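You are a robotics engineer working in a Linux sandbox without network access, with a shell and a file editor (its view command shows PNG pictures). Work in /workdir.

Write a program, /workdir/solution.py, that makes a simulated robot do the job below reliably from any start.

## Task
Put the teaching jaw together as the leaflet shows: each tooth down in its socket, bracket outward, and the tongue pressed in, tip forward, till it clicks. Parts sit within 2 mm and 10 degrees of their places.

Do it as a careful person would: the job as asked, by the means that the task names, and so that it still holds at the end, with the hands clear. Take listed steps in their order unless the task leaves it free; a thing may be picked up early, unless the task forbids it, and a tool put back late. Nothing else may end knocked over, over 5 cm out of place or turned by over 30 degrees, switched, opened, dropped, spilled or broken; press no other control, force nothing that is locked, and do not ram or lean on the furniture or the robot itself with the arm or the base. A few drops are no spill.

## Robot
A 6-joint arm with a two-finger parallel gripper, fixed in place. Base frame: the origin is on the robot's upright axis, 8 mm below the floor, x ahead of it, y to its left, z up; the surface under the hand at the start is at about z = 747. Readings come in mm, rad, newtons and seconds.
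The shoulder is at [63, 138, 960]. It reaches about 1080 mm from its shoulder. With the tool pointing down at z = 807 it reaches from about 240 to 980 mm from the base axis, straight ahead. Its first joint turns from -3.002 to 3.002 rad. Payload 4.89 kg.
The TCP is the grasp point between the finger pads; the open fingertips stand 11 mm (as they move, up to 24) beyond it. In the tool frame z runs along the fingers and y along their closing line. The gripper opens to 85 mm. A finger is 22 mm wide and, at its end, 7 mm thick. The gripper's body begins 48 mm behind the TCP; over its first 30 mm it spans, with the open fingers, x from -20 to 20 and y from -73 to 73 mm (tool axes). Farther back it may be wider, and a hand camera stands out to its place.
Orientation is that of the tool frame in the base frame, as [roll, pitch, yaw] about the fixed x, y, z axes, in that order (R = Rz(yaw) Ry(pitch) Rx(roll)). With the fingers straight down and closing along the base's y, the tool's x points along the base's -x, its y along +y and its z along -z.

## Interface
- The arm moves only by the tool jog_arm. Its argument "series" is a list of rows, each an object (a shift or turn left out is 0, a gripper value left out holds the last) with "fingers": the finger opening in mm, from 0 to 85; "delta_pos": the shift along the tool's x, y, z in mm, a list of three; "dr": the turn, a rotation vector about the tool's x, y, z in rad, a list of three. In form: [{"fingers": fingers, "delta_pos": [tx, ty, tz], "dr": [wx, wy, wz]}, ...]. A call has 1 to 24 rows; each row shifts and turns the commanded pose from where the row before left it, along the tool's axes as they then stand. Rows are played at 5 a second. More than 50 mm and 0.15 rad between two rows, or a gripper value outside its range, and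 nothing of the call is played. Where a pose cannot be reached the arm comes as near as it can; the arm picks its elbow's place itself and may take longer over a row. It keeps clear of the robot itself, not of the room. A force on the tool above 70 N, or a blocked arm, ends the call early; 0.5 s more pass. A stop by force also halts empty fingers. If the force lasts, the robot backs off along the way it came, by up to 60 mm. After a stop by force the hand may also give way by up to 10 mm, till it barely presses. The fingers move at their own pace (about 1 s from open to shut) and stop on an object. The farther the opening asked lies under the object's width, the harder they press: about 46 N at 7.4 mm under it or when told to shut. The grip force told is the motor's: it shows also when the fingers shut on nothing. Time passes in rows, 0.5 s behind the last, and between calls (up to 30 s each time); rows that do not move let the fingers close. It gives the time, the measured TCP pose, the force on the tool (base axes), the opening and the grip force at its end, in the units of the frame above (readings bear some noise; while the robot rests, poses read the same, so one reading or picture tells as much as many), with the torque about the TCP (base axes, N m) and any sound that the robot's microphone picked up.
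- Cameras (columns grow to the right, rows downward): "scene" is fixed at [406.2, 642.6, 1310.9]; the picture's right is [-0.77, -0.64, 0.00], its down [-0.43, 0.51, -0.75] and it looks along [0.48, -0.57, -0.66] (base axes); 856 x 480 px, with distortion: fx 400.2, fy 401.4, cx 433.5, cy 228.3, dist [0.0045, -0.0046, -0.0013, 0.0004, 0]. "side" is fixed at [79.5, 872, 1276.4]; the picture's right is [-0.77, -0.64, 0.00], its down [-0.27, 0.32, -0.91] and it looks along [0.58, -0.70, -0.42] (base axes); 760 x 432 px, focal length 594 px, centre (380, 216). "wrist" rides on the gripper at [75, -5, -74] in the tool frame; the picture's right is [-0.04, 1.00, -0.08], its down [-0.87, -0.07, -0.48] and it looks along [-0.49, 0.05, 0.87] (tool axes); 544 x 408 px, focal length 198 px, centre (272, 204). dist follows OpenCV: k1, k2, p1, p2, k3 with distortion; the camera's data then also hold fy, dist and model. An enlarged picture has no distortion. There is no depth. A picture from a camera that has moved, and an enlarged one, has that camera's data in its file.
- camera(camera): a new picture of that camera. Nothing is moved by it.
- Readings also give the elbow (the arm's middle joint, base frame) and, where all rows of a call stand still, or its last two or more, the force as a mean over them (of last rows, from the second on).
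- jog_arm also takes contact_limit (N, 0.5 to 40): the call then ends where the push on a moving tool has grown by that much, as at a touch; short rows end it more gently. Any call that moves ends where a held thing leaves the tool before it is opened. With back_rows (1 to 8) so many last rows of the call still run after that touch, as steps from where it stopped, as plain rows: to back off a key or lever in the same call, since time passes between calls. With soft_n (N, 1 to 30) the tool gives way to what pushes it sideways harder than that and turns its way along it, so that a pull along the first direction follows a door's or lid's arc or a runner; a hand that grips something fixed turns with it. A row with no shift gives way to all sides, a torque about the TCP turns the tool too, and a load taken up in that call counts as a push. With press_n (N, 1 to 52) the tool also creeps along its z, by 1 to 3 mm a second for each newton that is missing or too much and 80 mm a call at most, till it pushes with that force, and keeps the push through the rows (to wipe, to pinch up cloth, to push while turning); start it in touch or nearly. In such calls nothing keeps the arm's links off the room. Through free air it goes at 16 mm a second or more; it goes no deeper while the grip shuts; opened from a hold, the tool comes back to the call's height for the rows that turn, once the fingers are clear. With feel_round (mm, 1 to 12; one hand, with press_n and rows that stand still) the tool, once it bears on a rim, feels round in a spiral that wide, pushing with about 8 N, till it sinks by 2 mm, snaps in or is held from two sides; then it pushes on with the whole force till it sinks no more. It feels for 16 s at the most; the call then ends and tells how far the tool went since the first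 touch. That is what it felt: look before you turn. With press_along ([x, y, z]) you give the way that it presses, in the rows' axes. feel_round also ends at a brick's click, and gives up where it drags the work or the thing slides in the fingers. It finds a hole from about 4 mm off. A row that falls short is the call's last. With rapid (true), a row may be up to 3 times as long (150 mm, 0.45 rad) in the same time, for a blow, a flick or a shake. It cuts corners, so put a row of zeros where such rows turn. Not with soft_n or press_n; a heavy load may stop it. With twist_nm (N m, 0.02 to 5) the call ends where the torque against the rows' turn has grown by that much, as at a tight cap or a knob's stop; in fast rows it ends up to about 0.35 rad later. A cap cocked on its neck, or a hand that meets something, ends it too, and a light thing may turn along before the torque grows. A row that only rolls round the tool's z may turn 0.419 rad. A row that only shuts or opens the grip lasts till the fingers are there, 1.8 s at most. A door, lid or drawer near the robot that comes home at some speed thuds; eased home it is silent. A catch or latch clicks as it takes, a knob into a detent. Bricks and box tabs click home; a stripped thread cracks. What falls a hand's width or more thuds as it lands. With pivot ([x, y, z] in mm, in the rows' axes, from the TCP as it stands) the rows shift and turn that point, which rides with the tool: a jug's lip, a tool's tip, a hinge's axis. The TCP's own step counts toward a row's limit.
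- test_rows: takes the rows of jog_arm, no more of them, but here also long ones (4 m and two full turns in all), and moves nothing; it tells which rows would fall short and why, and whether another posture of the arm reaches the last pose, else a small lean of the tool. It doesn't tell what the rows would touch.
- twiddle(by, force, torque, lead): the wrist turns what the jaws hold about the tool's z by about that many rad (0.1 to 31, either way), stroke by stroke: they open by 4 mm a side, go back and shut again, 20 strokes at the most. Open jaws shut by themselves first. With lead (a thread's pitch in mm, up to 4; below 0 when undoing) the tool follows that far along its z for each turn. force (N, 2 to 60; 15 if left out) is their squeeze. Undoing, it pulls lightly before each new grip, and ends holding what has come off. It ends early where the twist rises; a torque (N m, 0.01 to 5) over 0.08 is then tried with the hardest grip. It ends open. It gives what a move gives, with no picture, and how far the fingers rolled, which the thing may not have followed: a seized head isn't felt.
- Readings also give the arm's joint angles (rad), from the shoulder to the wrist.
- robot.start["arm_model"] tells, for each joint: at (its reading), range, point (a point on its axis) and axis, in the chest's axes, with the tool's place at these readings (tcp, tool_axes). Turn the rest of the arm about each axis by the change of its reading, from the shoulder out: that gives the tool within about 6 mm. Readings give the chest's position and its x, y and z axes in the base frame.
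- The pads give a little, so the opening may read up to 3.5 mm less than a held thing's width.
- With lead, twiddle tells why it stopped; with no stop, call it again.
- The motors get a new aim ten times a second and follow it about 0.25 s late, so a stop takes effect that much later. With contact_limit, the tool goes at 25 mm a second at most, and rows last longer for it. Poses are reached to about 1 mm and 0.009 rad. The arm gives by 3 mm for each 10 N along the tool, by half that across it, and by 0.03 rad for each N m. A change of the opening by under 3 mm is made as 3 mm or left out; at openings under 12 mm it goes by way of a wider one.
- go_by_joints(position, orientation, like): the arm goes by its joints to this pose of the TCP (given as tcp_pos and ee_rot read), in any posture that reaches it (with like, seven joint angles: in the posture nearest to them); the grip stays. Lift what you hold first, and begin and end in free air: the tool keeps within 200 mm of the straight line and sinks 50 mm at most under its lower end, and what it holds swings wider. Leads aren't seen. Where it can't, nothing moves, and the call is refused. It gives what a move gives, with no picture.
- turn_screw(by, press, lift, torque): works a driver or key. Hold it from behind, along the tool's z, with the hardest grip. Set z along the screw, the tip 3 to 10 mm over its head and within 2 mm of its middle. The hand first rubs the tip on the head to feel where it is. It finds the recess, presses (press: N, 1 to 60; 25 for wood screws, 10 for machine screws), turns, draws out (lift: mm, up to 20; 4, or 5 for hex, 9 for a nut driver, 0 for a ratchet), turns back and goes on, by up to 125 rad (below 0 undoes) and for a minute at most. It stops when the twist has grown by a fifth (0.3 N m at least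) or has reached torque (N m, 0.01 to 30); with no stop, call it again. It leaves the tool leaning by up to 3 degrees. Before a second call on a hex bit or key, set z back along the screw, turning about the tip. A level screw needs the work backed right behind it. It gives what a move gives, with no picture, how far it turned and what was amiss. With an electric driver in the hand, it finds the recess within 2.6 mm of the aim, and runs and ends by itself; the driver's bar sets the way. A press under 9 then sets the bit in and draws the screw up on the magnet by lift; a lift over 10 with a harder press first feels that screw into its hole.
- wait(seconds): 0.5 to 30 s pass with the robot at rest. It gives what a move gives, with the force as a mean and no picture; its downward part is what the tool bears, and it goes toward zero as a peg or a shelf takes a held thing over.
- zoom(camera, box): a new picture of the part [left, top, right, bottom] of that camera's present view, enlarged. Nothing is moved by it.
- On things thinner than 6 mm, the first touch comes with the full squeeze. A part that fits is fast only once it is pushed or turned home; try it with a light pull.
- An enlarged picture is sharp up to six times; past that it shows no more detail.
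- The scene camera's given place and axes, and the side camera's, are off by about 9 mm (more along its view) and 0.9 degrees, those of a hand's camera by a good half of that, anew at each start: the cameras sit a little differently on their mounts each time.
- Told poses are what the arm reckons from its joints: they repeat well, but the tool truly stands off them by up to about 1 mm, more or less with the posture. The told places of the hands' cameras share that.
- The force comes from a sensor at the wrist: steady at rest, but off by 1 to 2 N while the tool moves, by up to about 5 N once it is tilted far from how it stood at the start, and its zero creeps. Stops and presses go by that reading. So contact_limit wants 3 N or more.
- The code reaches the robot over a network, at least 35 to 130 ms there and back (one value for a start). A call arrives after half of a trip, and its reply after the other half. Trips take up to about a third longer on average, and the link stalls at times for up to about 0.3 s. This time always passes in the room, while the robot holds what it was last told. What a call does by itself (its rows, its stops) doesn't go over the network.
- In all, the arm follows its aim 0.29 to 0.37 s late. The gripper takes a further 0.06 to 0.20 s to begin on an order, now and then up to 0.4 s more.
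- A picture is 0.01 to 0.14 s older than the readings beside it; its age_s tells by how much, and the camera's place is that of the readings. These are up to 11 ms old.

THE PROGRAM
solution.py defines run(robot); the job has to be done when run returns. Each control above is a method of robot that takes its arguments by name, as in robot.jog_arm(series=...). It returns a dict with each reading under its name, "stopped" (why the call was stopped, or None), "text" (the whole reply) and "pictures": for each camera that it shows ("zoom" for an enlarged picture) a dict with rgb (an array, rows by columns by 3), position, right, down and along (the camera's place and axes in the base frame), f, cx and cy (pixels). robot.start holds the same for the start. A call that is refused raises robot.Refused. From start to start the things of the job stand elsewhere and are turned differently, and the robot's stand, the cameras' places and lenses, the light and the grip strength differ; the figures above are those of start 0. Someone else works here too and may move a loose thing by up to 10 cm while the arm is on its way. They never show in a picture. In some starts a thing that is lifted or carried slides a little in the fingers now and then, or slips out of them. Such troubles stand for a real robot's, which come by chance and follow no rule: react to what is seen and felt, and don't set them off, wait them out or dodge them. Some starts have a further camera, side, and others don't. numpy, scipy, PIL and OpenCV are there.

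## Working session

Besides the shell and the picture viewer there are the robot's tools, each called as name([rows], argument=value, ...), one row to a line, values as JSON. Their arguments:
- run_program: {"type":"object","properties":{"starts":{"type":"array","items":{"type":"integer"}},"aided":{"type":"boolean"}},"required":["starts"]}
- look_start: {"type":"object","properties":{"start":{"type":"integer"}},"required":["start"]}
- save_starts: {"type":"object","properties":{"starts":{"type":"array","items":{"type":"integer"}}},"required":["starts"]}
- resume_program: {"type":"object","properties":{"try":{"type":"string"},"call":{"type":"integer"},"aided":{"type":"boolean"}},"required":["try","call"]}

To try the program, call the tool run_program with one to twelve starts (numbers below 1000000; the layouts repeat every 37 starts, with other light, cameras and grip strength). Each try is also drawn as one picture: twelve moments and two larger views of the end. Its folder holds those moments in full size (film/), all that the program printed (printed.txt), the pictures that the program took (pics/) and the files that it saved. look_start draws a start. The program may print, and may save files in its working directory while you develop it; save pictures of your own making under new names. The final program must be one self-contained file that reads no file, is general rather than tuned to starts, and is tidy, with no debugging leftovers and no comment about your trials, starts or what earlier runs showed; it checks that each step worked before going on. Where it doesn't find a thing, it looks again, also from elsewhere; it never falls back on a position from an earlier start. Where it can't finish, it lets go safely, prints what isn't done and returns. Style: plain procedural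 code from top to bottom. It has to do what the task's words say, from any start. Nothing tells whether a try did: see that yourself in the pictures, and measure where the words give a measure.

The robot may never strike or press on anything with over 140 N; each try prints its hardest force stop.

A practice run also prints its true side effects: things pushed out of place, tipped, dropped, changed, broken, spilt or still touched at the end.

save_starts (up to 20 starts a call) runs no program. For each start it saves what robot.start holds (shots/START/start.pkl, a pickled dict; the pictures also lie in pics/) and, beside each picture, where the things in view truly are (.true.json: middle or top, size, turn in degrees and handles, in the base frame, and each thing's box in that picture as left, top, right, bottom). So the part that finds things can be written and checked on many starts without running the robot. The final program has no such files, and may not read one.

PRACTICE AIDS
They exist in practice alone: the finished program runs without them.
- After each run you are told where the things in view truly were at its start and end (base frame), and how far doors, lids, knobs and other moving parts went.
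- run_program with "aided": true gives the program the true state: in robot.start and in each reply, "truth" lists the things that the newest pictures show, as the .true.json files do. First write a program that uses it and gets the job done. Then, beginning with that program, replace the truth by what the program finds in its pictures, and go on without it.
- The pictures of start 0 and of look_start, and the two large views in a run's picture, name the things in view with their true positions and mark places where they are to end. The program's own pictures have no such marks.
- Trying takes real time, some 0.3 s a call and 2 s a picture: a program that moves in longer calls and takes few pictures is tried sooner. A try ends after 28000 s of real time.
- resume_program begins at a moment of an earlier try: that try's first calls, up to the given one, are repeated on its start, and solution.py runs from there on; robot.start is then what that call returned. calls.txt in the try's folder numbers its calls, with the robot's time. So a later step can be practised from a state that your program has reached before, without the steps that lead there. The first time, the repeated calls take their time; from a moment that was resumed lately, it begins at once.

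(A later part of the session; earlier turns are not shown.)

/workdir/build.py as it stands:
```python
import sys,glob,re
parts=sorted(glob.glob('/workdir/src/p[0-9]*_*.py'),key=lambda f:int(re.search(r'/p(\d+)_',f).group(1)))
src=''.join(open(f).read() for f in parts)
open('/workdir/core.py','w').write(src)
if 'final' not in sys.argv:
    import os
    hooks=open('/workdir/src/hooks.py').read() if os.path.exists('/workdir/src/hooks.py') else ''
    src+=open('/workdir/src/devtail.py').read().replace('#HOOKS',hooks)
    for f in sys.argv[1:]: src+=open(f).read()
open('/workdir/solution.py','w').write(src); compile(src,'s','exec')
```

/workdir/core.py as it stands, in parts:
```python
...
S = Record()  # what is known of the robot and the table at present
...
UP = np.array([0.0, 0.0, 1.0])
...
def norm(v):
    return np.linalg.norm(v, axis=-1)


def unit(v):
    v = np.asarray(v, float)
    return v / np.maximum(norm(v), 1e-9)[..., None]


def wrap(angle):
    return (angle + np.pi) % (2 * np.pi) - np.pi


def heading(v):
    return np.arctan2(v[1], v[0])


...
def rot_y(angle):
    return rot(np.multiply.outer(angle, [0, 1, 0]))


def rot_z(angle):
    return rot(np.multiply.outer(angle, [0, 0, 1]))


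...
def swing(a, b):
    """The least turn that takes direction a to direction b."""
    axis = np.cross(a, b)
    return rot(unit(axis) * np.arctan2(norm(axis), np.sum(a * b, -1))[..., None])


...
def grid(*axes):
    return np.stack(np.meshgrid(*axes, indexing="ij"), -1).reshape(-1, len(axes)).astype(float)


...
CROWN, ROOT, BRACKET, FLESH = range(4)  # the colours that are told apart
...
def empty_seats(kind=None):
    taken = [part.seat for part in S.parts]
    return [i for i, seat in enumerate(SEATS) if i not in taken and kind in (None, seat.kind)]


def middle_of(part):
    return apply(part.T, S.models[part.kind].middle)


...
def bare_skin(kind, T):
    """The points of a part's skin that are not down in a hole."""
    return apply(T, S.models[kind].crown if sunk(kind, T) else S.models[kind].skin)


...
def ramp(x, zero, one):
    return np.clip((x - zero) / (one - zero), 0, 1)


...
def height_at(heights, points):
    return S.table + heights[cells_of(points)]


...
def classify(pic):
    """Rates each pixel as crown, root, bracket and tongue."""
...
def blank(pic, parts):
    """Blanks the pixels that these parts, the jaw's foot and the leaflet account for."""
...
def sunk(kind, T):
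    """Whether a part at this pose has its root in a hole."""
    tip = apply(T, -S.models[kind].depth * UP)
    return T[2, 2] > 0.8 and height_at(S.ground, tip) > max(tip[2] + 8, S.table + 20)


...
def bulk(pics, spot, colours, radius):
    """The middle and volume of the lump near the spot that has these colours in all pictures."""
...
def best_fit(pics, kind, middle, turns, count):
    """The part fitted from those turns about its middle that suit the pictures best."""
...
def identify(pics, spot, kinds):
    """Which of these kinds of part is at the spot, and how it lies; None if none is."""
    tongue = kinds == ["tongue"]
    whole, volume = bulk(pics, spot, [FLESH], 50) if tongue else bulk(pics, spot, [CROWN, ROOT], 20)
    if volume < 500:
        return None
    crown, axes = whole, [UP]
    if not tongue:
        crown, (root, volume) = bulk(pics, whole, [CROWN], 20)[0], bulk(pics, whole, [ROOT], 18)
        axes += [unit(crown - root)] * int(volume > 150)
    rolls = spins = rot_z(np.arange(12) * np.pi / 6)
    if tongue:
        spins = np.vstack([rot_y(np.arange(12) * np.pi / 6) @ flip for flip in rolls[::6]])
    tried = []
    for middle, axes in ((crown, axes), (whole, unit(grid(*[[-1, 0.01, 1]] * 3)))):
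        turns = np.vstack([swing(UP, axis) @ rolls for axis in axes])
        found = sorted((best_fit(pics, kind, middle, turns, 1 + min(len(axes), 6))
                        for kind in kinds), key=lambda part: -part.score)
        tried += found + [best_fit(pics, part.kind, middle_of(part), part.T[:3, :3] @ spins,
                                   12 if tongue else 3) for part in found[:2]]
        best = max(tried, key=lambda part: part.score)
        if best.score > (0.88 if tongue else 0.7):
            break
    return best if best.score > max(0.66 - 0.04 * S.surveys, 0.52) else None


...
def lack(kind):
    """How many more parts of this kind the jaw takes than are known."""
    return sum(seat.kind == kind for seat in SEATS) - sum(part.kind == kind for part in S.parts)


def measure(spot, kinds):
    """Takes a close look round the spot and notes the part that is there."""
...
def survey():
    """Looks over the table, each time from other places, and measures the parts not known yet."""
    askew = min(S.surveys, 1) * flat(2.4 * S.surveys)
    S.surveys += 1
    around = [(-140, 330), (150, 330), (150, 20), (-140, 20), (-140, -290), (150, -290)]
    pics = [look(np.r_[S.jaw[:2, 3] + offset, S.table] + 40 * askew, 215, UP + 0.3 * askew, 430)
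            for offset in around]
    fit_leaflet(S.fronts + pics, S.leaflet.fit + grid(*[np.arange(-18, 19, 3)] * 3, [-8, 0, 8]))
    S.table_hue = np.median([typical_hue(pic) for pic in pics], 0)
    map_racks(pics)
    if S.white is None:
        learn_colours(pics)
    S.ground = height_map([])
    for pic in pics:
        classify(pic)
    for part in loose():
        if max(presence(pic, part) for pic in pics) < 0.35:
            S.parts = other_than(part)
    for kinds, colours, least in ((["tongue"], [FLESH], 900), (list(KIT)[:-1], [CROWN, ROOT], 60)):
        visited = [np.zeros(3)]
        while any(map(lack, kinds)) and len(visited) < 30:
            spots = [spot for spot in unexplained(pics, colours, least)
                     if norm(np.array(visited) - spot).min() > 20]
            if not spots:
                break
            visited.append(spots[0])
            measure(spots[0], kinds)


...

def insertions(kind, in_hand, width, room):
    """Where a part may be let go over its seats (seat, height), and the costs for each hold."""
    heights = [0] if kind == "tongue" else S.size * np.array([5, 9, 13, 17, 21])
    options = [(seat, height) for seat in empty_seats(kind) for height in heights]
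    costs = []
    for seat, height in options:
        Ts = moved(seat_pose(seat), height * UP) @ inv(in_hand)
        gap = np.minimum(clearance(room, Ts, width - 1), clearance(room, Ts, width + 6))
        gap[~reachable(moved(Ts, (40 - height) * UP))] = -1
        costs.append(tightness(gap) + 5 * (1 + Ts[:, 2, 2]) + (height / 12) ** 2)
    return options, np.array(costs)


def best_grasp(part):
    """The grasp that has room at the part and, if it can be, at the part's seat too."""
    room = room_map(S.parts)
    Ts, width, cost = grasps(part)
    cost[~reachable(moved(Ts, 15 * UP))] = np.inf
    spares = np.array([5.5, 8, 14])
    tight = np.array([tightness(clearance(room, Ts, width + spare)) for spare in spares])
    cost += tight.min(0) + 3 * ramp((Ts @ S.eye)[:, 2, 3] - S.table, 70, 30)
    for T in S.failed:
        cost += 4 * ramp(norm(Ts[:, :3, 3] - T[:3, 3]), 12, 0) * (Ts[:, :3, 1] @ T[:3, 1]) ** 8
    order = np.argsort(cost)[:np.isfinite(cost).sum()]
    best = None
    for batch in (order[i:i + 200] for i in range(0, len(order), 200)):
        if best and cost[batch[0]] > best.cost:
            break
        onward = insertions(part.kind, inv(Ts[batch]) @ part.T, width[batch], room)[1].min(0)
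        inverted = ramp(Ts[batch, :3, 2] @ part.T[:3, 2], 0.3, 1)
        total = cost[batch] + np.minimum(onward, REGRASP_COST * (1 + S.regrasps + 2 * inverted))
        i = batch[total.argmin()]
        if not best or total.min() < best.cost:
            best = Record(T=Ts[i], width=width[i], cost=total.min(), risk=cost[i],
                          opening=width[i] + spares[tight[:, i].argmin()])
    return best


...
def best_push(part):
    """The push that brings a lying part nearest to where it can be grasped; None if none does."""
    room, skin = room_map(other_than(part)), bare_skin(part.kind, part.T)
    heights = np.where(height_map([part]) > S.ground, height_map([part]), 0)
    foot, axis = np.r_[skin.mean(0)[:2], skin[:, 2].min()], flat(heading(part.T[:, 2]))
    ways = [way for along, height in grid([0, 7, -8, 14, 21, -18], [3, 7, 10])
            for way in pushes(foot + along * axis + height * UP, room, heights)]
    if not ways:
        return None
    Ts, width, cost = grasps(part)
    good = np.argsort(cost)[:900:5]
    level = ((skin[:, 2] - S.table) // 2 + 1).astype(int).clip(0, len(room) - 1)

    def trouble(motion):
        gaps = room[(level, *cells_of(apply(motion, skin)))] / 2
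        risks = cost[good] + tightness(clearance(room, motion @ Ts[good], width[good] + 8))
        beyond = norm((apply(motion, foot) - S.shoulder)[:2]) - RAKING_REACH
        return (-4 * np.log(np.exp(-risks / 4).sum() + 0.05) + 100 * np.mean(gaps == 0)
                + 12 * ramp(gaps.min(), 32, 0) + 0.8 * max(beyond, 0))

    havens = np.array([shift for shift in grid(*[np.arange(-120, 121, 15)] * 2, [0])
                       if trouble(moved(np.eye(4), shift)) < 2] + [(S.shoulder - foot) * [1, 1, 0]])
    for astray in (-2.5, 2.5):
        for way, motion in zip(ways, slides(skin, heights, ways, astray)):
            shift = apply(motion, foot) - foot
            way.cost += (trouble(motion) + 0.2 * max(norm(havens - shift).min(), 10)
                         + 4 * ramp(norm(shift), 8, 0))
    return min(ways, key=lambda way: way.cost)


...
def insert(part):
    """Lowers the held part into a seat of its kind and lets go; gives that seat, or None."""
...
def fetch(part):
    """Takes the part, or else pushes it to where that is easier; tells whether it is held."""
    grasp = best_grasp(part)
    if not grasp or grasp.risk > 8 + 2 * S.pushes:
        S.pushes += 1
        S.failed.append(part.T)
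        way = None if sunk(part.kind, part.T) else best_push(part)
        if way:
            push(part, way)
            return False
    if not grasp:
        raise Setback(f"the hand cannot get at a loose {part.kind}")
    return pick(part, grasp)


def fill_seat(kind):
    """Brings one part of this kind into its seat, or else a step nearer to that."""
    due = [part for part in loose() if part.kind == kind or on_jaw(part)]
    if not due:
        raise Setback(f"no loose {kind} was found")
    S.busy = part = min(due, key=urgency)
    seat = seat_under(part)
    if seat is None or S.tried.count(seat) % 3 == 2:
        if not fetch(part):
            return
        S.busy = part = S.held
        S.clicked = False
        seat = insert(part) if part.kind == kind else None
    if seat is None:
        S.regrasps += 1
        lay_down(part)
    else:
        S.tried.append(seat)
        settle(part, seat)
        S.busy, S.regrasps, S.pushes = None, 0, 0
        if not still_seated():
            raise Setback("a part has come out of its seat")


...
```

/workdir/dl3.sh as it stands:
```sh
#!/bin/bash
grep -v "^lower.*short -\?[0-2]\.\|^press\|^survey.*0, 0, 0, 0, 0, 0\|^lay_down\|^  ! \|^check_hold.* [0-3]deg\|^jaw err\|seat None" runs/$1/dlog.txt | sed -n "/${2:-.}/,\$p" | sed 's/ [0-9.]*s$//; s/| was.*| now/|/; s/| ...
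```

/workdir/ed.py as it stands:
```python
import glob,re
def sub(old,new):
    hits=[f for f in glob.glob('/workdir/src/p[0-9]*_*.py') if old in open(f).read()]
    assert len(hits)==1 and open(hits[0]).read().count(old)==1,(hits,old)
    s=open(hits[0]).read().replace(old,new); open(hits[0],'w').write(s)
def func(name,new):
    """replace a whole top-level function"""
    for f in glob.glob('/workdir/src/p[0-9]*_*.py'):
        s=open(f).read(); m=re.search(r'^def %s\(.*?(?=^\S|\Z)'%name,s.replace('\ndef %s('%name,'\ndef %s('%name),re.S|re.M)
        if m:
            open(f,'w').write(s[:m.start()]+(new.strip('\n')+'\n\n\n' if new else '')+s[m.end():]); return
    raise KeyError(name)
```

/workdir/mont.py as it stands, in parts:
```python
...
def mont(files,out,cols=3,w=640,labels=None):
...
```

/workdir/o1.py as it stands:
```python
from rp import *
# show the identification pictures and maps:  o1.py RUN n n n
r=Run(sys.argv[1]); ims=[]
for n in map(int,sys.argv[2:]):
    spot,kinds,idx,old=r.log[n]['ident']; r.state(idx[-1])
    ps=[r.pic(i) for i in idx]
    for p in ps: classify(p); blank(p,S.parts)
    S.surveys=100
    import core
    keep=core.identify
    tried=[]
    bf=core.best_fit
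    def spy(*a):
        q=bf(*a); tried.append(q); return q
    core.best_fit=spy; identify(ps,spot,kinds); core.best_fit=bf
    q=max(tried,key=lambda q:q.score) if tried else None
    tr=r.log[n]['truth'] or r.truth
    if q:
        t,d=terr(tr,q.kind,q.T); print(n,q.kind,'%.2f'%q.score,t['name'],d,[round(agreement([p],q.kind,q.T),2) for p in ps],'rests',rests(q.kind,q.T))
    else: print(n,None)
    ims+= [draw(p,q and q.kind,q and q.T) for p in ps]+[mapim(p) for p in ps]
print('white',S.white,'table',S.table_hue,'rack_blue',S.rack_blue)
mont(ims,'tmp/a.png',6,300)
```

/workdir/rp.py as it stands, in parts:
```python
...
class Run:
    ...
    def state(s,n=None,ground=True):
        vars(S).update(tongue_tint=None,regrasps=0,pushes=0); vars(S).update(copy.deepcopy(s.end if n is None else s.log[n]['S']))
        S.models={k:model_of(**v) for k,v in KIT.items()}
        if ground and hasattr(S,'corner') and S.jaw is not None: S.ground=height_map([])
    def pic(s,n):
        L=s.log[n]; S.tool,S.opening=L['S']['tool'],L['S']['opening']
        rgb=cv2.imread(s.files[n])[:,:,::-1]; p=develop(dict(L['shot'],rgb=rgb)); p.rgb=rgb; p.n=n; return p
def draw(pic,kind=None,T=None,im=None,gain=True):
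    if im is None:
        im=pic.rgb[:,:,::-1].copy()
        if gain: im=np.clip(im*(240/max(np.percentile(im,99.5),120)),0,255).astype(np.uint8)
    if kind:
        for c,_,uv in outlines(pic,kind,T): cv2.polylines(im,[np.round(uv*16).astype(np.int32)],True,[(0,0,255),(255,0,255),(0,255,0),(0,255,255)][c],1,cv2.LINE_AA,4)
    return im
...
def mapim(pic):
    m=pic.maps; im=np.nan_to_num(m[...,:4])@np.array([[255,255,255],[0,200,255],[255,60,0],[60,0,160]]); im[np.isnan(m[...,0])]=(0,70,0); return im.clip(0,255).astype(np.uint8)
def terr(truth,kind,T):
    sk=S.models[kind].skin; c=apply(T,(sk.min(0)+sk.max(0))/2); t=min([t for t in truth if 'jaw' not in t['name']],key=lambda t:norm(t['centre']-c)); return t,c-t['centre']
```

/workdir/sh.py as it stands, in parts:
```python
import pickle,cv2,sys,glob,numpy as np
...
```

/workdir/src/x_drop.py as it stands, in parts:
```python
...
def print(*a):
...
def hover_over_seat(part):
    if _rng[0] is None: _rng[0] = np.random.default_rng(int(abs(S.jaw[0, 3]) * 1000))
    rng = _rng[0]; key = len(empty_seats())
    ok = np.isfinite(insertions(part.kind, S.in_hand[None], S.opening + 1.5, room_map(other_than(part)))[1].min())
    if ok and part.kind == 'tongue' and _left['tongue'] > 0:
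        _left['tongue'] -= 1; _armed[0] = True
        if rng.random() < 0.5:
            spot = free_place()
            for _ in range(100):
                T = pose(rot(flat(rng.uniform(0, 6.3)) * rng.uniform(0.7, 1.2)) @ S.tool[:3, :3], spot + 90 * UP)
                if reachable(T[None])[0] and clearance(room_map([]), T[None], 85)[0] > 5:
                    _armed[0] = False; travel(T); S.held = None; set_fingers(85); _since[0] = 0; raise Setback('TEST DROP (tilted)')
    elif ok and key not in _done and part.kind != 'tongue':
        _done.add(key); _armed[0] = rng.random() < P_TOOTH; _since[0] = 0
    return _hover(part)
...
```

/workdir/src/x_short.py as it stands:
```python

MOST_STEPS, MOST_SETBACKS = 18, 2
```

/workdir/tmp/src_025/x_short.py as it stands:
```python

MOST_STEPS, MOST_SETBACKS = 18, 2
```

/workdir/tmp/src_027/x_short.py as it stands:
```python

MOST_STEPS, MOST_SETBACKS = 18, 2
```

View /workdir/tmp/a.png

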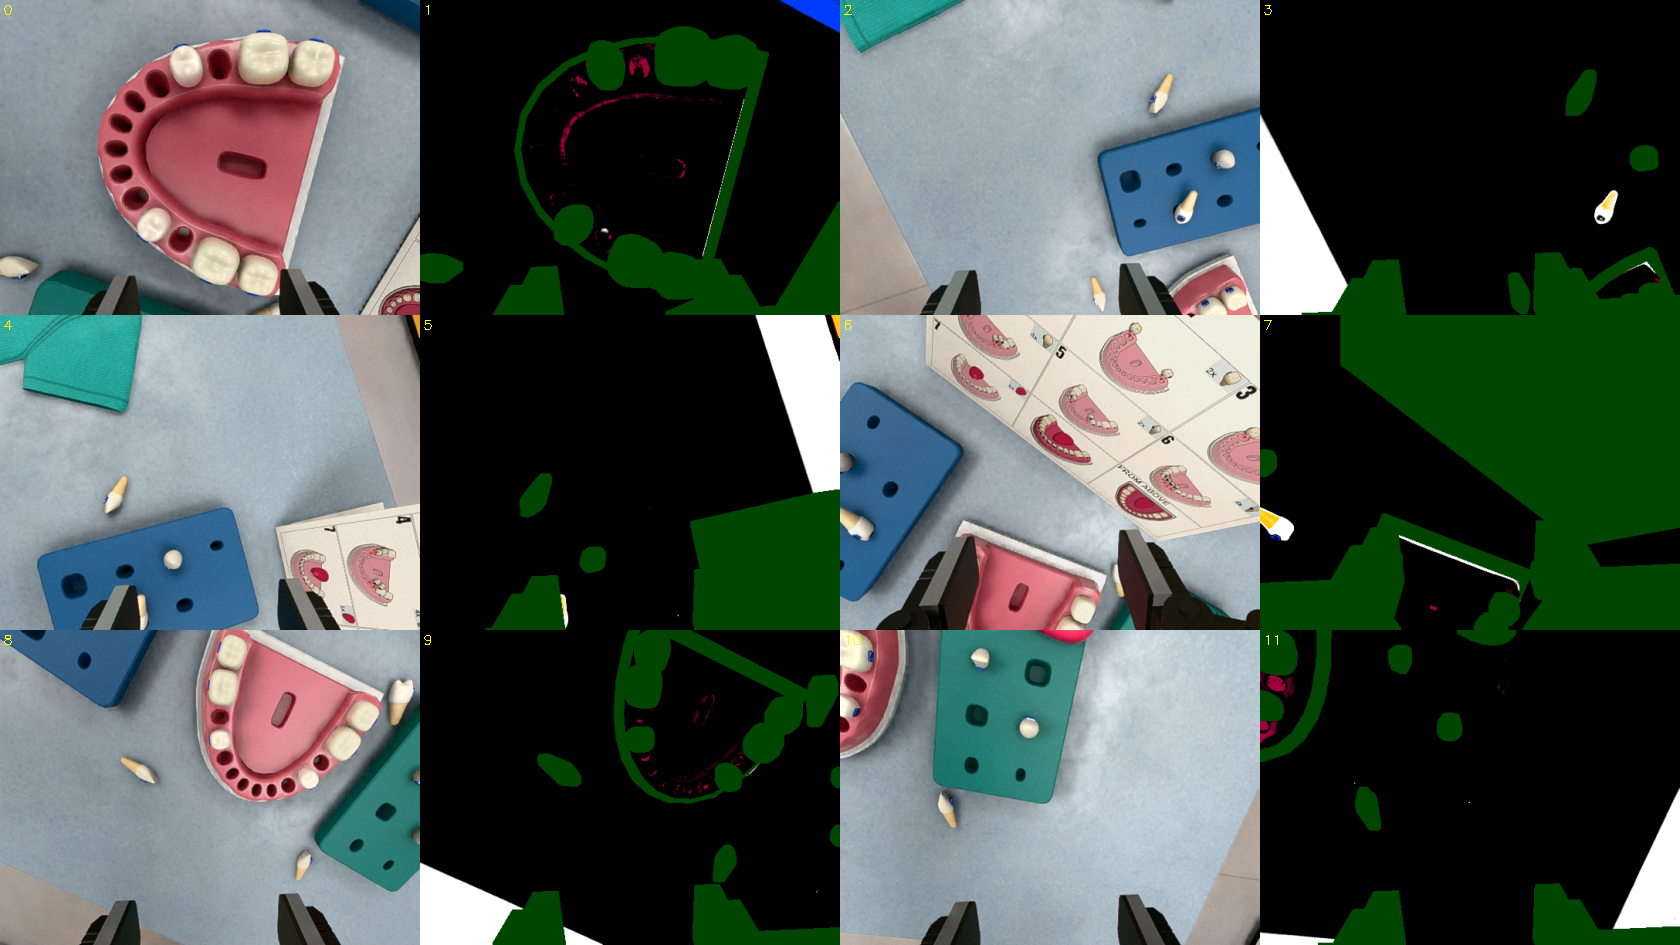

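```bash
cd /workdir && python3 o1.py 28_26 193 202 211 230; cp tmp/a.png tmp/b.png; python3 o1.py 28_30 177; python3 -c "
import cv2,numpy as np
cv2.imwrite('/workdir/tmp/a.png',np.vstack([cv2.imread('/workdir/tmp/b.png'),cv2.imread('/workdir/tmp/a.png')]))"
```

```text
193 premolar 0.51 premolar [-0.86 -0.37 -0.38] [np.float64(0.65), np.float64(0.53), np.float64(0.56)] rests 0.8281009153566089
202 premolar 0.50 premolar [-0.94 -0.4  -0.38] [np.float64(0.64), np.float64(0.53), np.float64(0.56)] rests 0.8294524095550428
211 premolar 0.49 premolar [-0.96 -0.12  0.02] [np.float64(0.57), np.float64(0.5), np.float64(0.6)] rests 0.8374086535943632
230 premolar 0.50 premolar [-1.04 -0.4  -0.19] [np.float64(0.62), np.float64(0.54), np.float64(0.54)] rests 0.8334387968956264
white [ 0.03 -0.12] table [-0.07  0.04] rack_blue 0.4635339860916138
177 premolar 0.69 premolar [-16.25   5.28  -5.41] [np.float64(0.74), np.float64(0.47), np.float64(0.77)] rests 1.0
white [-0.02 -0.07] table [-0.16  0.01] rack_blue 0.4916834239959717
```

View /workdir/tmp/a.png

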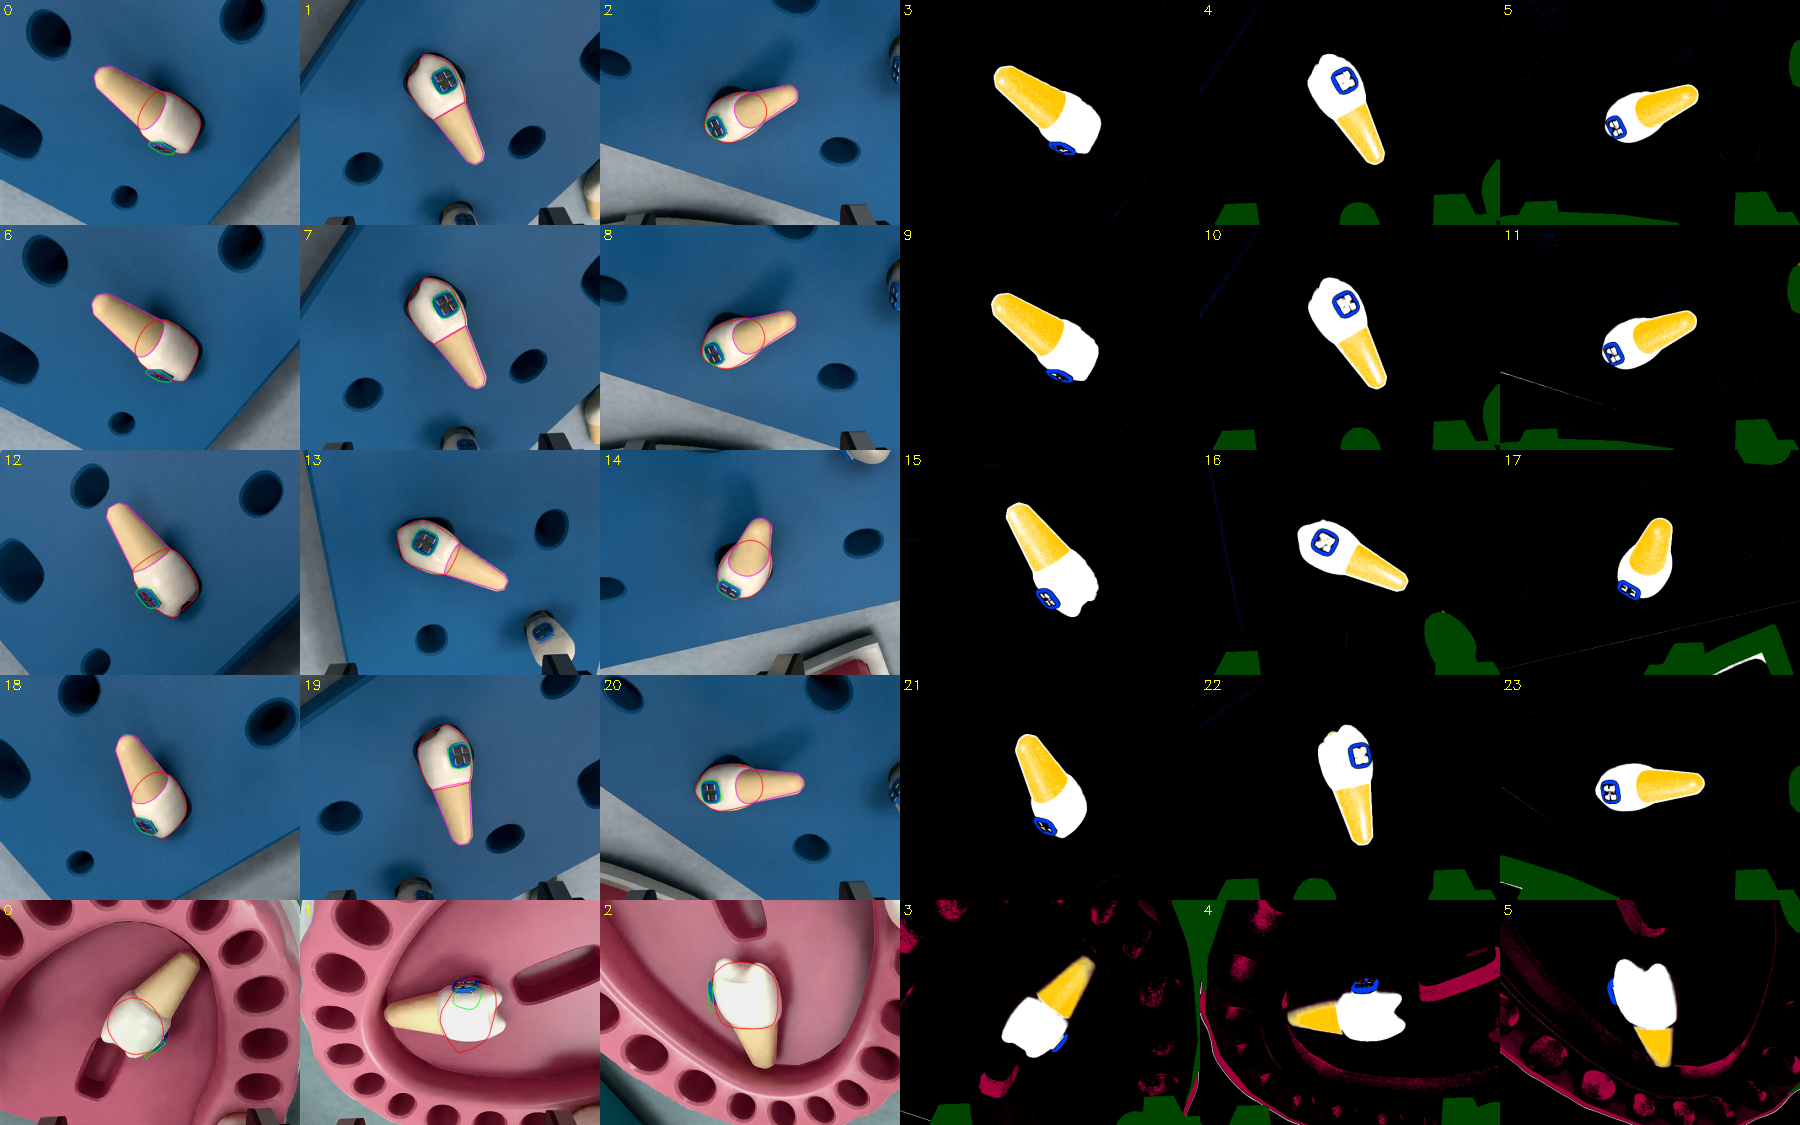

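```bash
cd /workdir && python3 - <<'EOF'
from ed import *
func('rests','''
def rests(kind, T):
    """1 for a pose that bears on the table, a rack or the jaw; less if it floats or sinks."""
    points = bare_skin(kind, T)
    gap = (points[:, 2] - height_at(S.ground, points)).min()
    if not sunk(kind, T):  # a lying part may dip into a hole
        gap = max(gap, min(points[:, 2].min() - S.table, 0))
    return 1 - 0.2 * ramp(abs(gap), 2, 10)
''')
EOF
python3 build.py src/x_drop.py; cat > o9.py <<'EOF'
from rp import *
import os
# replay all identifications; print those that are wrong or changed
N=0
for d in sorted(glob.glob('runs/0*_start*')):
    a=os.path.basename(d); k=int(a[:3])
    if k not in map(int,sys.argv[1:]): continue
    r=Run('%d_%s'%(k,a.split('start')[1])); out=[]; nt=0
    for n,L in enumerate(r.log):
        if 'ident' in L:
            spot,kinds,idx,old=L['ident']
            if kinds==['tongue']:
                nt+=1
                if nt>12 and k==28 or a=='025_start7': continue
            if a=='027_start30': continue
            r.state(idx[-1]); ps=[r.pic(i) for i in idx]
            for p in ps: classify(p); blank(p,S.parts)
            q=identify(ps,spot,kinds); N+=1
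            def ok(q):
                if not q: return 'None'
                t,d=terr(L['truth'] or r.truth,q.kind,q.T); tilt=np.degrees(np.arccos(q.T[2,2])); y=np.degrees(wrap(heading(q.T[:,0])-np.radians(t['yaw'])))
                good=q.kind in t['name'] and norm(d)<3.5 and abs(tilt-t['tilt'])<9 and (abs(y)<12 or t['tilt']>45)
                return 'ok' if good else '%s %.2f d%.0f t%d/%d y%d'%(q.kind[:5],q.score,norm(d),tilt,t['tilt'],y)
            A,B=ok(old),ok(q)
            if A!=B or B not in('ok','None'): out.append('#%d %s -> %s'%(n,A,'same' if A==B else B))
    if out: print(a,'; '.join(out),flush=True)
print(N)
EOF
(python3 o9.py 25 26 29 > tmp/o9a.txt &  python3 o9.py 27 28 > tmp/o9b.txt; wait); cat tmp/o9a.txt tmp/o9b.txt
```

```text
029_start26 #20 ok -> tongu 0.94 d5 t7/174 y-179; #41 tongu 0.87 d2 t22/34 y0 -> ok; #81 tongu 0.83 d5 t174/35 y175 -> ok; #86 tongu 0.84 d5 t173/35 y176 -> ok
293
027_start26 #199 tongu 0.85 d4 t38/91 y-100 -> ok; #203 tongu 0.85 d4 t43/91 y-100 -> ok; #213 tongu 0.79 d4 t29/91 y-96 -> ok; #217 tongu 0.80 d4 t31/91 y-96 -> tongu 0.85 d4 t78/91 y-138
027_start32 #57 large 0.93 d3 t11/0 y0 -> same
027_start35 #158 large 0.58 d321 t66/0 y-112 -> large 0.60 d321 t60/0 y-112
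028_start26 #132 canin 0.65 d4 t76/80 y-28 -> ok; #141 premo 0.55 d388 t65/0 y96 -> premo 0.56 d388 t65/0 y109; #193 None -> ok; #202 None -> ok; #211 None -> ok; #230 None -> ok; #242 None -> ok; #251 None -> ok; #261 None -> ok; #270 None -> ok; #273 large 0.52 d375 t41/0 y74 -> large 0.53 d375 t36/0 y79; #282 small 0.58 d337 t44/0 y95 -> small 0.57 d336 t37/0 y91; #285 None -> ok; #295 large 0.52 d427 t12/0 y-91 -> large 0.52 d433 t14/0 y-168; #298 large 0.57 d449 t54/0 y73 -> large 0.58 d449 t52/0 y70; #301 premo 0.55 d414 t61/0 y23 -> premo 0.55 d413 t61/0 y33
028_start30 #148 small 0.67 d5 t71/74 y-17 -> ok; #157 ok -> small 0.77 d2 t72/74 y-3; #177 premo 0.69 d16 t25/80 y13 -> premo 0.69 d18 t31/80 y0; #248 ok -> premo 0.81 d3 t38/34 y0
028_start31 #295 tongu 0.75 d4 t34/34 y-9 -> tongu 0.75 d4 t34/34 y-10
028_start7 #274 ok -> tongu 0.94 d0 t9/0 y0; #285 ok -> tongu 0.93 d4 t8/174 y179; #288 ok -> tongu 0.93 d4 t8/174 y-179
318
```

```bash
cd /workdir && python3 - <<'EOF'
from ed import *
sub("    if not sunk(kind, T):  # a lying part may dip into a hole","    if kind != \"tongue\" and not sunk(kind, T):  # a lying tooth may dip into a hole")
sub("        best = max(tried, key=lambda part: part.score)\n","        best = max(tried, key=lambda part: part.score + 0.04 * bool(lack(part.kind)))\n")
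sub("            measure(spots[0], kinds)\n","            measure(spots[0], [kind for kind in kinds if empty_seats(kind)])\n")
sub("seat = insert(part) if part.kind == kind else None","seat = insert(part) if part.kind == kind and seat is None else None")
sub("(0.88 if tongue else 0.7)","(0.9 if tongue else 0.7)")
EOF
python3 build.py src/x_drop.py; cat > o10.py <<'EOF'
from rp import *
import core
ims=[]
for a in sys.argv[1:]:
    name,n=a.split(':'); n=int(n); r=Run(name)
    spot,kinds,idx,old=r.log[n]['ident']; r.state(idx[-1])
    ps=[r.pic(i) for i in idx]
    for p in ps: classify(p); blank(p,S.parts)
    tried=[]; bf=core.best_fit
    def spy(*a):
        q=bf(*a); tried.append(q); return q
    core.best_fit=spy; b=identify(ps,spot,kinds); core.best_fit=bf
    print(a)
    for q in sorted(tried,key=lambda q:-q.score)[:8]:
        t,d=terr(r.log[n]['truth'],q.kind,q.T); print('   ',q.kind,'%.2f r%.2f'%(q.score,rests(q.kind,q.T)),t['name'],d,int(np.degrees(np.arccos(q.T[2,2]))),t['tilt'])
    q=b or max(tried,key=lambda q:q.score)
    ims+= [draw(p,q.kind,q.T) for p in ps]+[mapim(p) for p in ps]
mont(ims,'tmp/a.png',6,260)
EOF
python3 o10.py 28_30:177 28_30:157 28_26:282 28_26:301 27_35:158 28_31:295
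```

```text
28_30:177
    premolar 0.69 r1.00 premolar [-16.25   5.28  -5.41] 31 80
    premolar 0.68 r1.00 premolar [-15.97   5.19  -5.1 ] 30 80
    premolar 0.68 r1.00 premolar [-15.41   4.92  -5.12] 28 80
    premolar 0.68 r1.00 premolar [-15.05   4.38  -5.19] 27 80
    canine 0.66 r0.98 premolar [-13.01   6.04  -5.64] 12 80
    canine 0.66 r0.98 premolar [-12.85   5.55  -5.97] 11 80
    canine 0.64 r0.99 premolar [-13.72   4.7   -3.77] 25 80
    canine 0.63 r0.99 premolar [-14.09   4.94  -3.05] 33 80
28_30:157
    small molar 0.77 r1.00 large molar [-0.09  0.58  1.77] 72 74
    small molar 0.77 r1.00 large molar [-0.1   0.48  1.63] 73 74
    large molar 0.75 r1.00 large molar [ 0.1  -0.09 -0.66] 75 74
    large molar 0.75 r1.00 large molar [ 0.13 -0.08 -0.65] 75 74
    premolar 0.61 r1.00 large molar [-1.48 -1.32  6.06] 79 74
    canine 0.58 r0.88 large molar [16.31  6.58  0.97] 28 74
    incisor 0.49 r0.87 large molar [14.25  1.49 -2.77] 19 74
28_26:282
    small molar 0.57 r0.80 model tongue [331.44 -31.94 -43.31] 37 0
    large molar 0.57 r0.80 model tongue [333.98 -35.67 -49.08] 27 0
    small molar 0.56 r0.80 model tongue [331.73 -32.63 -43.44] 37 0
    large molar 0.56 r0.80 model tongue [333.96 -35.26 -48.55] 29 0
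    small molar 0.56 r0.80 model tongue [335.53 -33.96 -46.34] 38 0
    small molar 0.56 r0.80 model tongue [331.22 -35.15 -43.36] 29 0
    large molar 0.55 r0.80 model tongue [331.02 -34.8  -41.26] 23 0
    large molar 0.55 r0.80 model tongue [330.01 -35.56 -42.26] 16 0
28_26:301
    premolar 0.55 r1.00 model tongue [ 352.01 -215.08  -26.6 ] 61 0
    premolar 0.55 r0.99 model tongue [ 352.15 -214.71  -28.3 ] 60 0
    large molar 0.53 r1.00 model tongue [ 345.15 -214.04  -27.47] 69 0
    large molar 0.52 r0.98 model tongue [ 349.22 -213.89  -28.03] 66 0
    small molar 0.50 r0.96 model tongue [ 349.59 -214.84  -31.47] 67 0
    canine 0.49 r0.89 model tongue [ 351.24 -212.96  -28.89] 57 0
    large molar 0.43 r0.80 model tongue [ 341.43 -207.4   -34.74] 13 0
    incisor 0.43 r0.86 model tongue [ 355.68 -215.51  -32.68] 58 0
27_35:158
    large molar 0.60 r0.98 model tongue [316.47 -48.05 -25.93] 60 0
    small molar 0.53 r1.00 model tongue [316.1  -49.72 -26.22] 65 0
    large molar 0.52 r1.00 model tongue [315.88 -46.55 -24.82] 72 0
    premolar 0.51 r1.00 model tongue [320.06 -49.35 -25.53] 58 0
    large molar 0.49 r0.80 model tongue [308.63 -45.88 -31.4 ] 14 0
    large molar 0.47 r0.80 model tongue [307.52 -45.35 -32.53] 26 0
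    small molar 0.46 r0.80 model tongue [305.53 -46.96 -27.63] 14 0
    canine 0.46 r0.91 model tongue [317.26 -48.6  -28.36] 59 0
28_31:295
    tongue 0.75 r1.00 model tongue [0.98 1.35 3.42] 34 34
    tongue 0.75 r0.97 model tongue [-0.11  1.86  2.81] 34 34
    tongue 0.69 r0.99 model tongue [-4.34  0.74  0.08] 9 34
    tongue 0.58 r0.80 model tongue [-1.4   2.55 -0.28] 77 34
```

View /workdir/tmp/a.png

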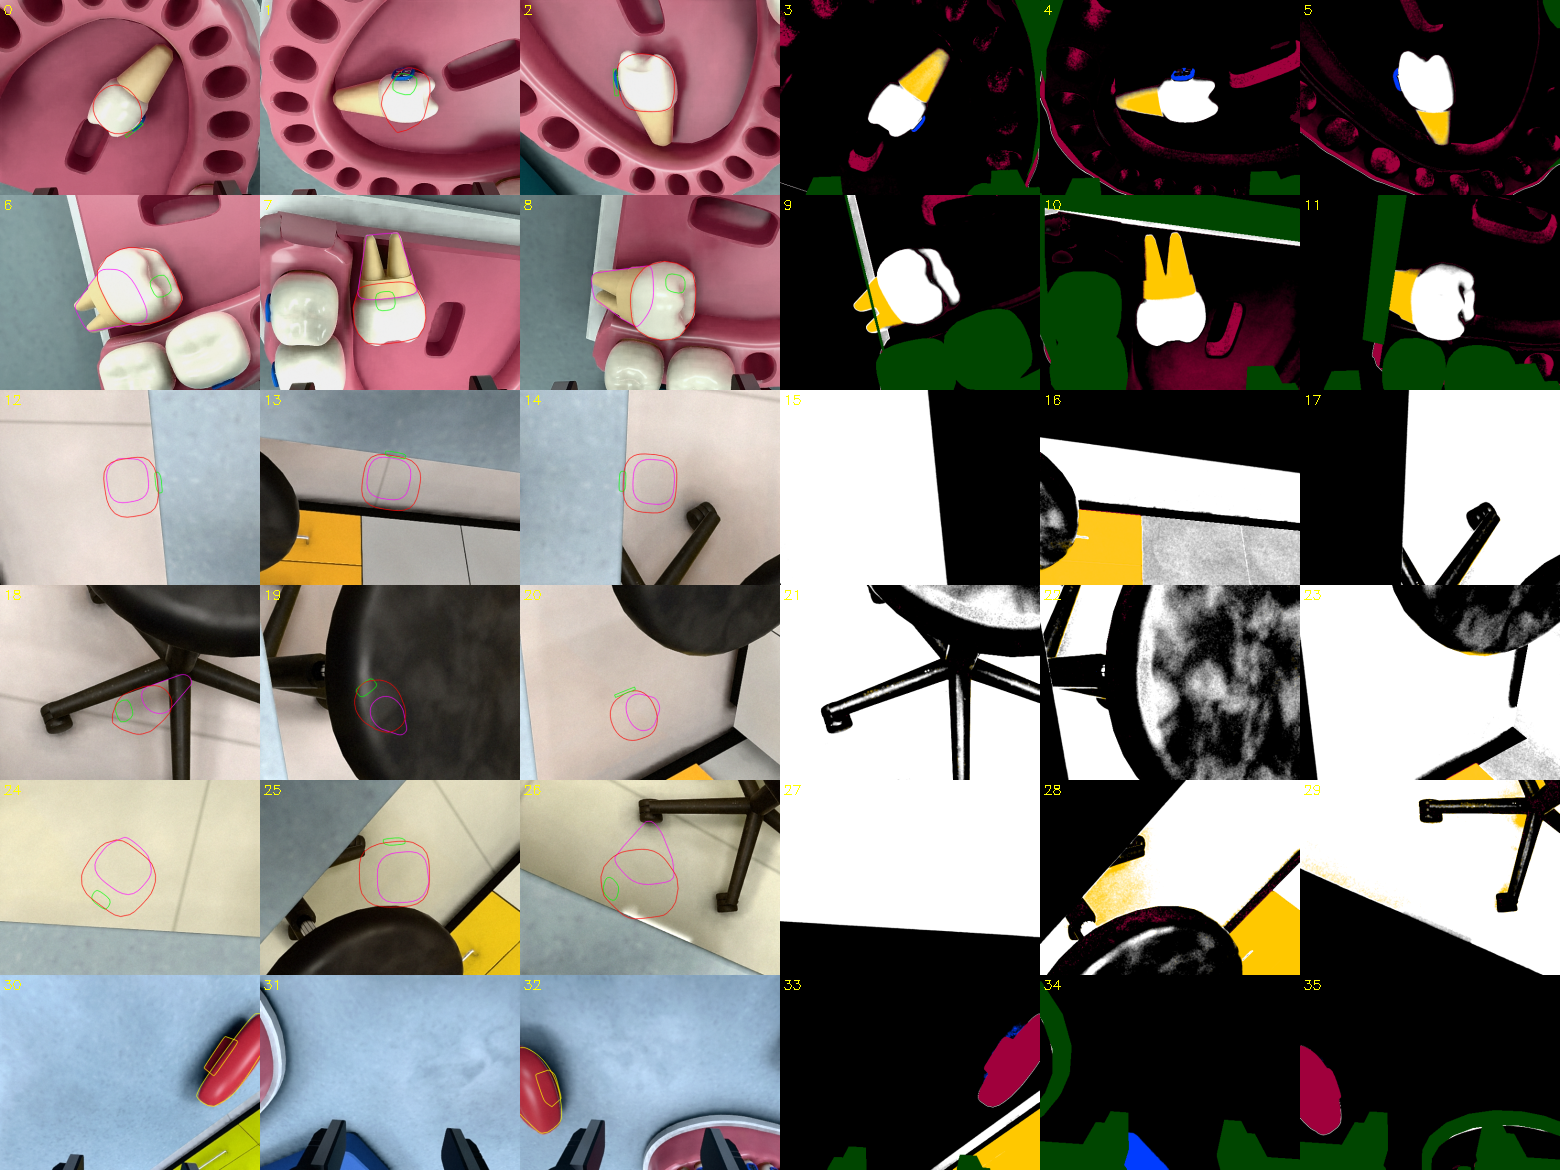

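```bash
cd /workdir && python3 - <<'EOF'
from ed import *
func('identify','''
def identify(pics, spot, kinds):
    """Which of these kinds of part is at the spot, and how it lies; None if none is."""
    tongue = kinds == ["tongue"]
    whole, volume = bulk(pics, spot, [FLESH], 50) if tongue else bulk(pics, spot, [CROWN, ROOT], 20)
    if volume < 500:
        return None
    rolls = spins = rot_z(np.arange(12) * np.pi / 6)
    if tongue:
        likely = [(whole, [UP])]
        spins = np.vstack([rot_y(np.arange(12) * np.pi / 6) @ flip for flip in rolls[::6]])
    else:
        crown, (root, volume) = bulk(pics, whole, [CROWN], 20)[0], bulk(pics, whole, [ROOT], 18)
        likely = [(crown, [UP])] + [(crown, [unit(crown - root)])] * int(volume > 150)
    tried = []
    for guesses in (likely, [(whole, unit(grid(*[[-1, 0.01, 1]] * 3)))]):
        for middle, axes in guesses:
            turns = np.vstack([swing(UP, axis) @ rolls for axis in axes])
            found = sorted((best_fit(pics, kind, middle, turns, 1 + min(len(axes), 6))
                            for kind in kinds), key=lambda part: -part.score)
            tried += found + [best_fit(pics, part.kind, middle_of(part), part.T[:3, :3] @ spins,
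                                       12 if tongue else 3) for part in found[:2]]
        best = max(tried, key=lambda part: part.score + 0.04 * bool(lack(part.kind)))
        if best.score > (0.9 if tongue else 0.7):
            break
    pale_floor = ramp(np.nanmean([pic.maps[..., CROWN] for pic in pics]), 0.15, 0.3)
    return best if best.score > max(0.66 - 0.04 * S.surveys, 0.52 + 0.12 * pale_floor) else None
''')
EOF
python3 build.py src/x_drop.py; python3 o10.py 28_30:177 | head -4; (python3 o9.py 25 26 29 > tmp/o9a.txt &  python3 o9.py 27 28 > tmp/o9b.txt; wait); cat tmp/o9a.txt tmp/o9b.txt
```

```text
28_30:177
    premolar 0.69 r1.00 premolar [-0.17 -0.7   0.5 ] 78 80
    premolar 0.69 r1.00 premolar [-16.25   5.28  -5.41] 31 80
    premolar 0.68 r1.00 premolar [-0.23 -0.85  0.56] 79 80
029_start26 #41 tongu 0.87 d2 t22/34 y0 -> tongu 0.87 d2 t24/34 y0; #81 tongu 0.83 d5 t174/35 y175 -> same; #86 tongu 0.84 d5 t173/35 y176 -> same
293
027_start26 #199 tongu 0.85 d4 t38/91 y-100 -> ok; #203 tongu 0.85 d4 t43/91 y-100 -> ok; #213 tongu 0.79 d4 t29/91 y-96 -> ok; #217 tongu 0.80 d4 t31/91 y-96 -> tongu 0.85 d4 t78/91 y-138
027_start32 #57 large 0.93 d3 t11/0 y0 -> same
027_start35 #158 large 0.58 d321 t66/0 y-112 -> None
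028_start26 #132 canin 0.65 d4 t76/80 y-28 -> ok; #141 premo 0.55 d388 t65/0 y96 -> None; #193 None -> ok; #202 None -> ok; #211 None -> ok; #230 None -> ok; #242 None -> ok; #251 None -> ok; #261 None -> ok; #270 None -> ok; #273 large 0.52 d375 t41/0 y74 -> None; #282 small 0.58 d337 t44/0 y95 -> None; #285 None -> ok; #295 large 0.52 d427 t12/0 y-91 -> None; #298 large 0.57 d449 t54/0 y73 -> None; #301 premo 0.55 d414 t61/0 y23 -> None
028_start30 #148 small 0.67 d5 t71/74 y-17 -> ok; #177 premo 0.69 d16 t25/80 y13 -> ok
028_start31 #295 tongu 0.75 d4 t34/34 y-9 -> tongu 0.75 d4 t34/34 y-10
028_start7 #274 ok -> tongu 0.94 d0 t9/0 y0; #288 ok -> tongu 0.89 d3 t164/174 y-1
318
```

```bash
cd /workdir && python3 - <<'EOF'
from ed import *
sub('''        best = max(tried, key=lambda part: part.score + 0.04 * bool(lack(part.kind)))
''','''        best = max(tried, key=lambda part: part.score + 0.04 * bool(lack(part.kind))
                   - 0.08 * (len(likely) > 1 and sunk(part.kind, part.T)))
''')
sub('''    for T in S.failed:
        cost += 4 * ramp(norm(Ts[:, :3, 3] - T[:3, 3]), 12, 0) * (Ts[:, :3, 1] @ T[:3, 1]) ** 8
''','''    cost += mistrust(Ts)
''')
sub('''def insertions(kind''','''def mistrust(Ts):
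    """A cost for tool poses like those that have failed."""
    return sum(4 * ramp(norm(Ts[..., :3, 3] - T[:3, 3]), 12, 0) * (Ts[..., :3, 1] @ T[:3, 1]) ** 8
               for T in S.failed)


def insertions(kind''')
sub("    return min(ways, key=lambda way: way.cost)","    return min(ways, key=lambda way: way.cost + 2 * mistrust(way.T))")
sub('''        S.failed.append(part.T)
        way = None if sunk(part.kind, part.T) else best_push(part)
''','''        way = None if sunk(part.kind, part.T) else best_push(part)
        S.failed.append(way.T if way else part.T)
''')
EOF
sed -i "s/_left\['tongue'\] -= 1; /_left['tongue'] -= 1; S.regrasps = S.pushes = 0; /" src/x_drop.py
python3 mkres.py 28_31:263 src/x_short.py
```

```text
028_start31 756 1528.6 s zoom ['g', 'pick', 'glance', 'photo']
```

resume_program(try="028_start31", call=756, aided=true)

```text
start 31: the program ran to its end; ended at 1663 s after 67 calls; force stops 0; side effects: none; picture: runs/030_start31/film.png
truly, at the start (base frame, mm): teaching jaw middle [679.0, 306.0, 766.0], turned -107.0 degrees; incisor middle [671.0, 442.0, 746.0], turned -156.0 degrees; incisor middle [826.0, 638.0, 746.0], turned -176.0 degrees; incisor middle [660.0, 15.0, 777.0], turned -93.0 degrees; incisor middle [770.0, 89.0, 776.0], turned -89.0 degrees; canine tooth middle [799.0, 569.0, 779.0], turned 75.0 degrees; canine tooth middle [718.0, 22.0, 780.0], turned -95.0 degrees; premolar middle [740.0, 576.0, 775.0], turned 90.0 degrees; premolar middle [899.0, -15.0, 749.0], turned 73.0 degrees; premolar middle [792.0, 508.0, 776.0], turned -108.0 degrees; premolar middle [886.0, 424.0, 749.0], turned -157.0 degrees; large molar middle [531.0, 419.0, 766.0], turned 171.0 degrees; large molar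 middle [777.0, 29.0, 776.0], turned 83.0 degrees; small molar middle [712.0, 82.0, 773.0], turned 96.0 degrees; small molar middle [733.0, 515.0, 773.0], turned 83.0 degrees; model tongue middle [839.0, 32.0, 782.0], turned -174.0 degrees
truly, at the end (base frame, mm): teaching jaw middle [679.0, 306.0, 766.0], turned -107.0 degrees; incisor middle [613.0, 316.0, 792.0], turned -95.0 degrees; incisor middle [618.0, 334.0, 792.0], turned -120.0 degrees; incisor middle [630.0, 349.0, 792.0], turned -139.0 degrees; incisor middle [614.0, 297.0, 792.0], turned -75.0 degrees; canine tooth middle [623.0, 278.0, 795.0], turned -58.0 degrees; canine tooth middle [648.0, 360.0, 795.0], turned -153.0 degrees; premolar middle [693.0, 371.0, 791.0], turned 179.0 degrees; premolar middle [637.0, 259.0, 791.0], turned -47.0 degrees; premolar middle [655.0, 244.0, 791.0], turned -37.0 degrees; premolar middle [669.0, 368.0, 791.0], turned -167.0 degrees; large molar middle [681.0, 228.0, 790.0], turned -28.0 degrees; large molar middle [723.0, 370.0, 790.0], turned 175.0 degrees; small molar middle [757.0, 365.0, 789.0], turned 166.0 degrees; small molar middle [711.0, 214.0, 789.0], turned -19.0 degrees; model tongue middle [707.0, 298.0, 783.0], turned -105.0 degrees
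The jaw is put together.
```

```bash
cd /workdir; ./dl3.sh 030_start31 . 130 40
```

```text
grasp #0 tongue [509 370 754] tilt 172: cost 25.7 lean 54 w 53.5 +14 y[-1. -0. -0.1] z[-0.1 0.8 0.5] at [-1.1 12.7 18.8]
 ident #2 [535 430 788 ] tongue 0.93 d[-0.1 1.4 1.2] tilt 2/0 yaw 0
grasp #5 tongue [548 471 765] tilt 2: cost 1.0 lean 0 w 53.2 +14 y[1. -0. 0.] z[0. -0. -1.] at [0.2 7. 4.6]
insert #6 seat 14 lean 1 rel [1. -0.6 1.9] 0deg
inspect #8 miss 1.4 score 0.92 [0.5 -0.2 1.4] 3deg | seen d[-1.1 1. 0.8] tilt 2/0 yaw 0 
lower #10 short 9.3 F[-1.3 -1. 1.1]
inspect #10 miss 1.0 score 0.92 [0.6 -0.6 -0. ] 5deg | seen d[-0.9 0.8 0.4] tilt 5/0 yaw -1 
FINAL worst mm, yaw, tilt [2.3 4.5 2. ]
cpu 6 pics 14 calls 67
```

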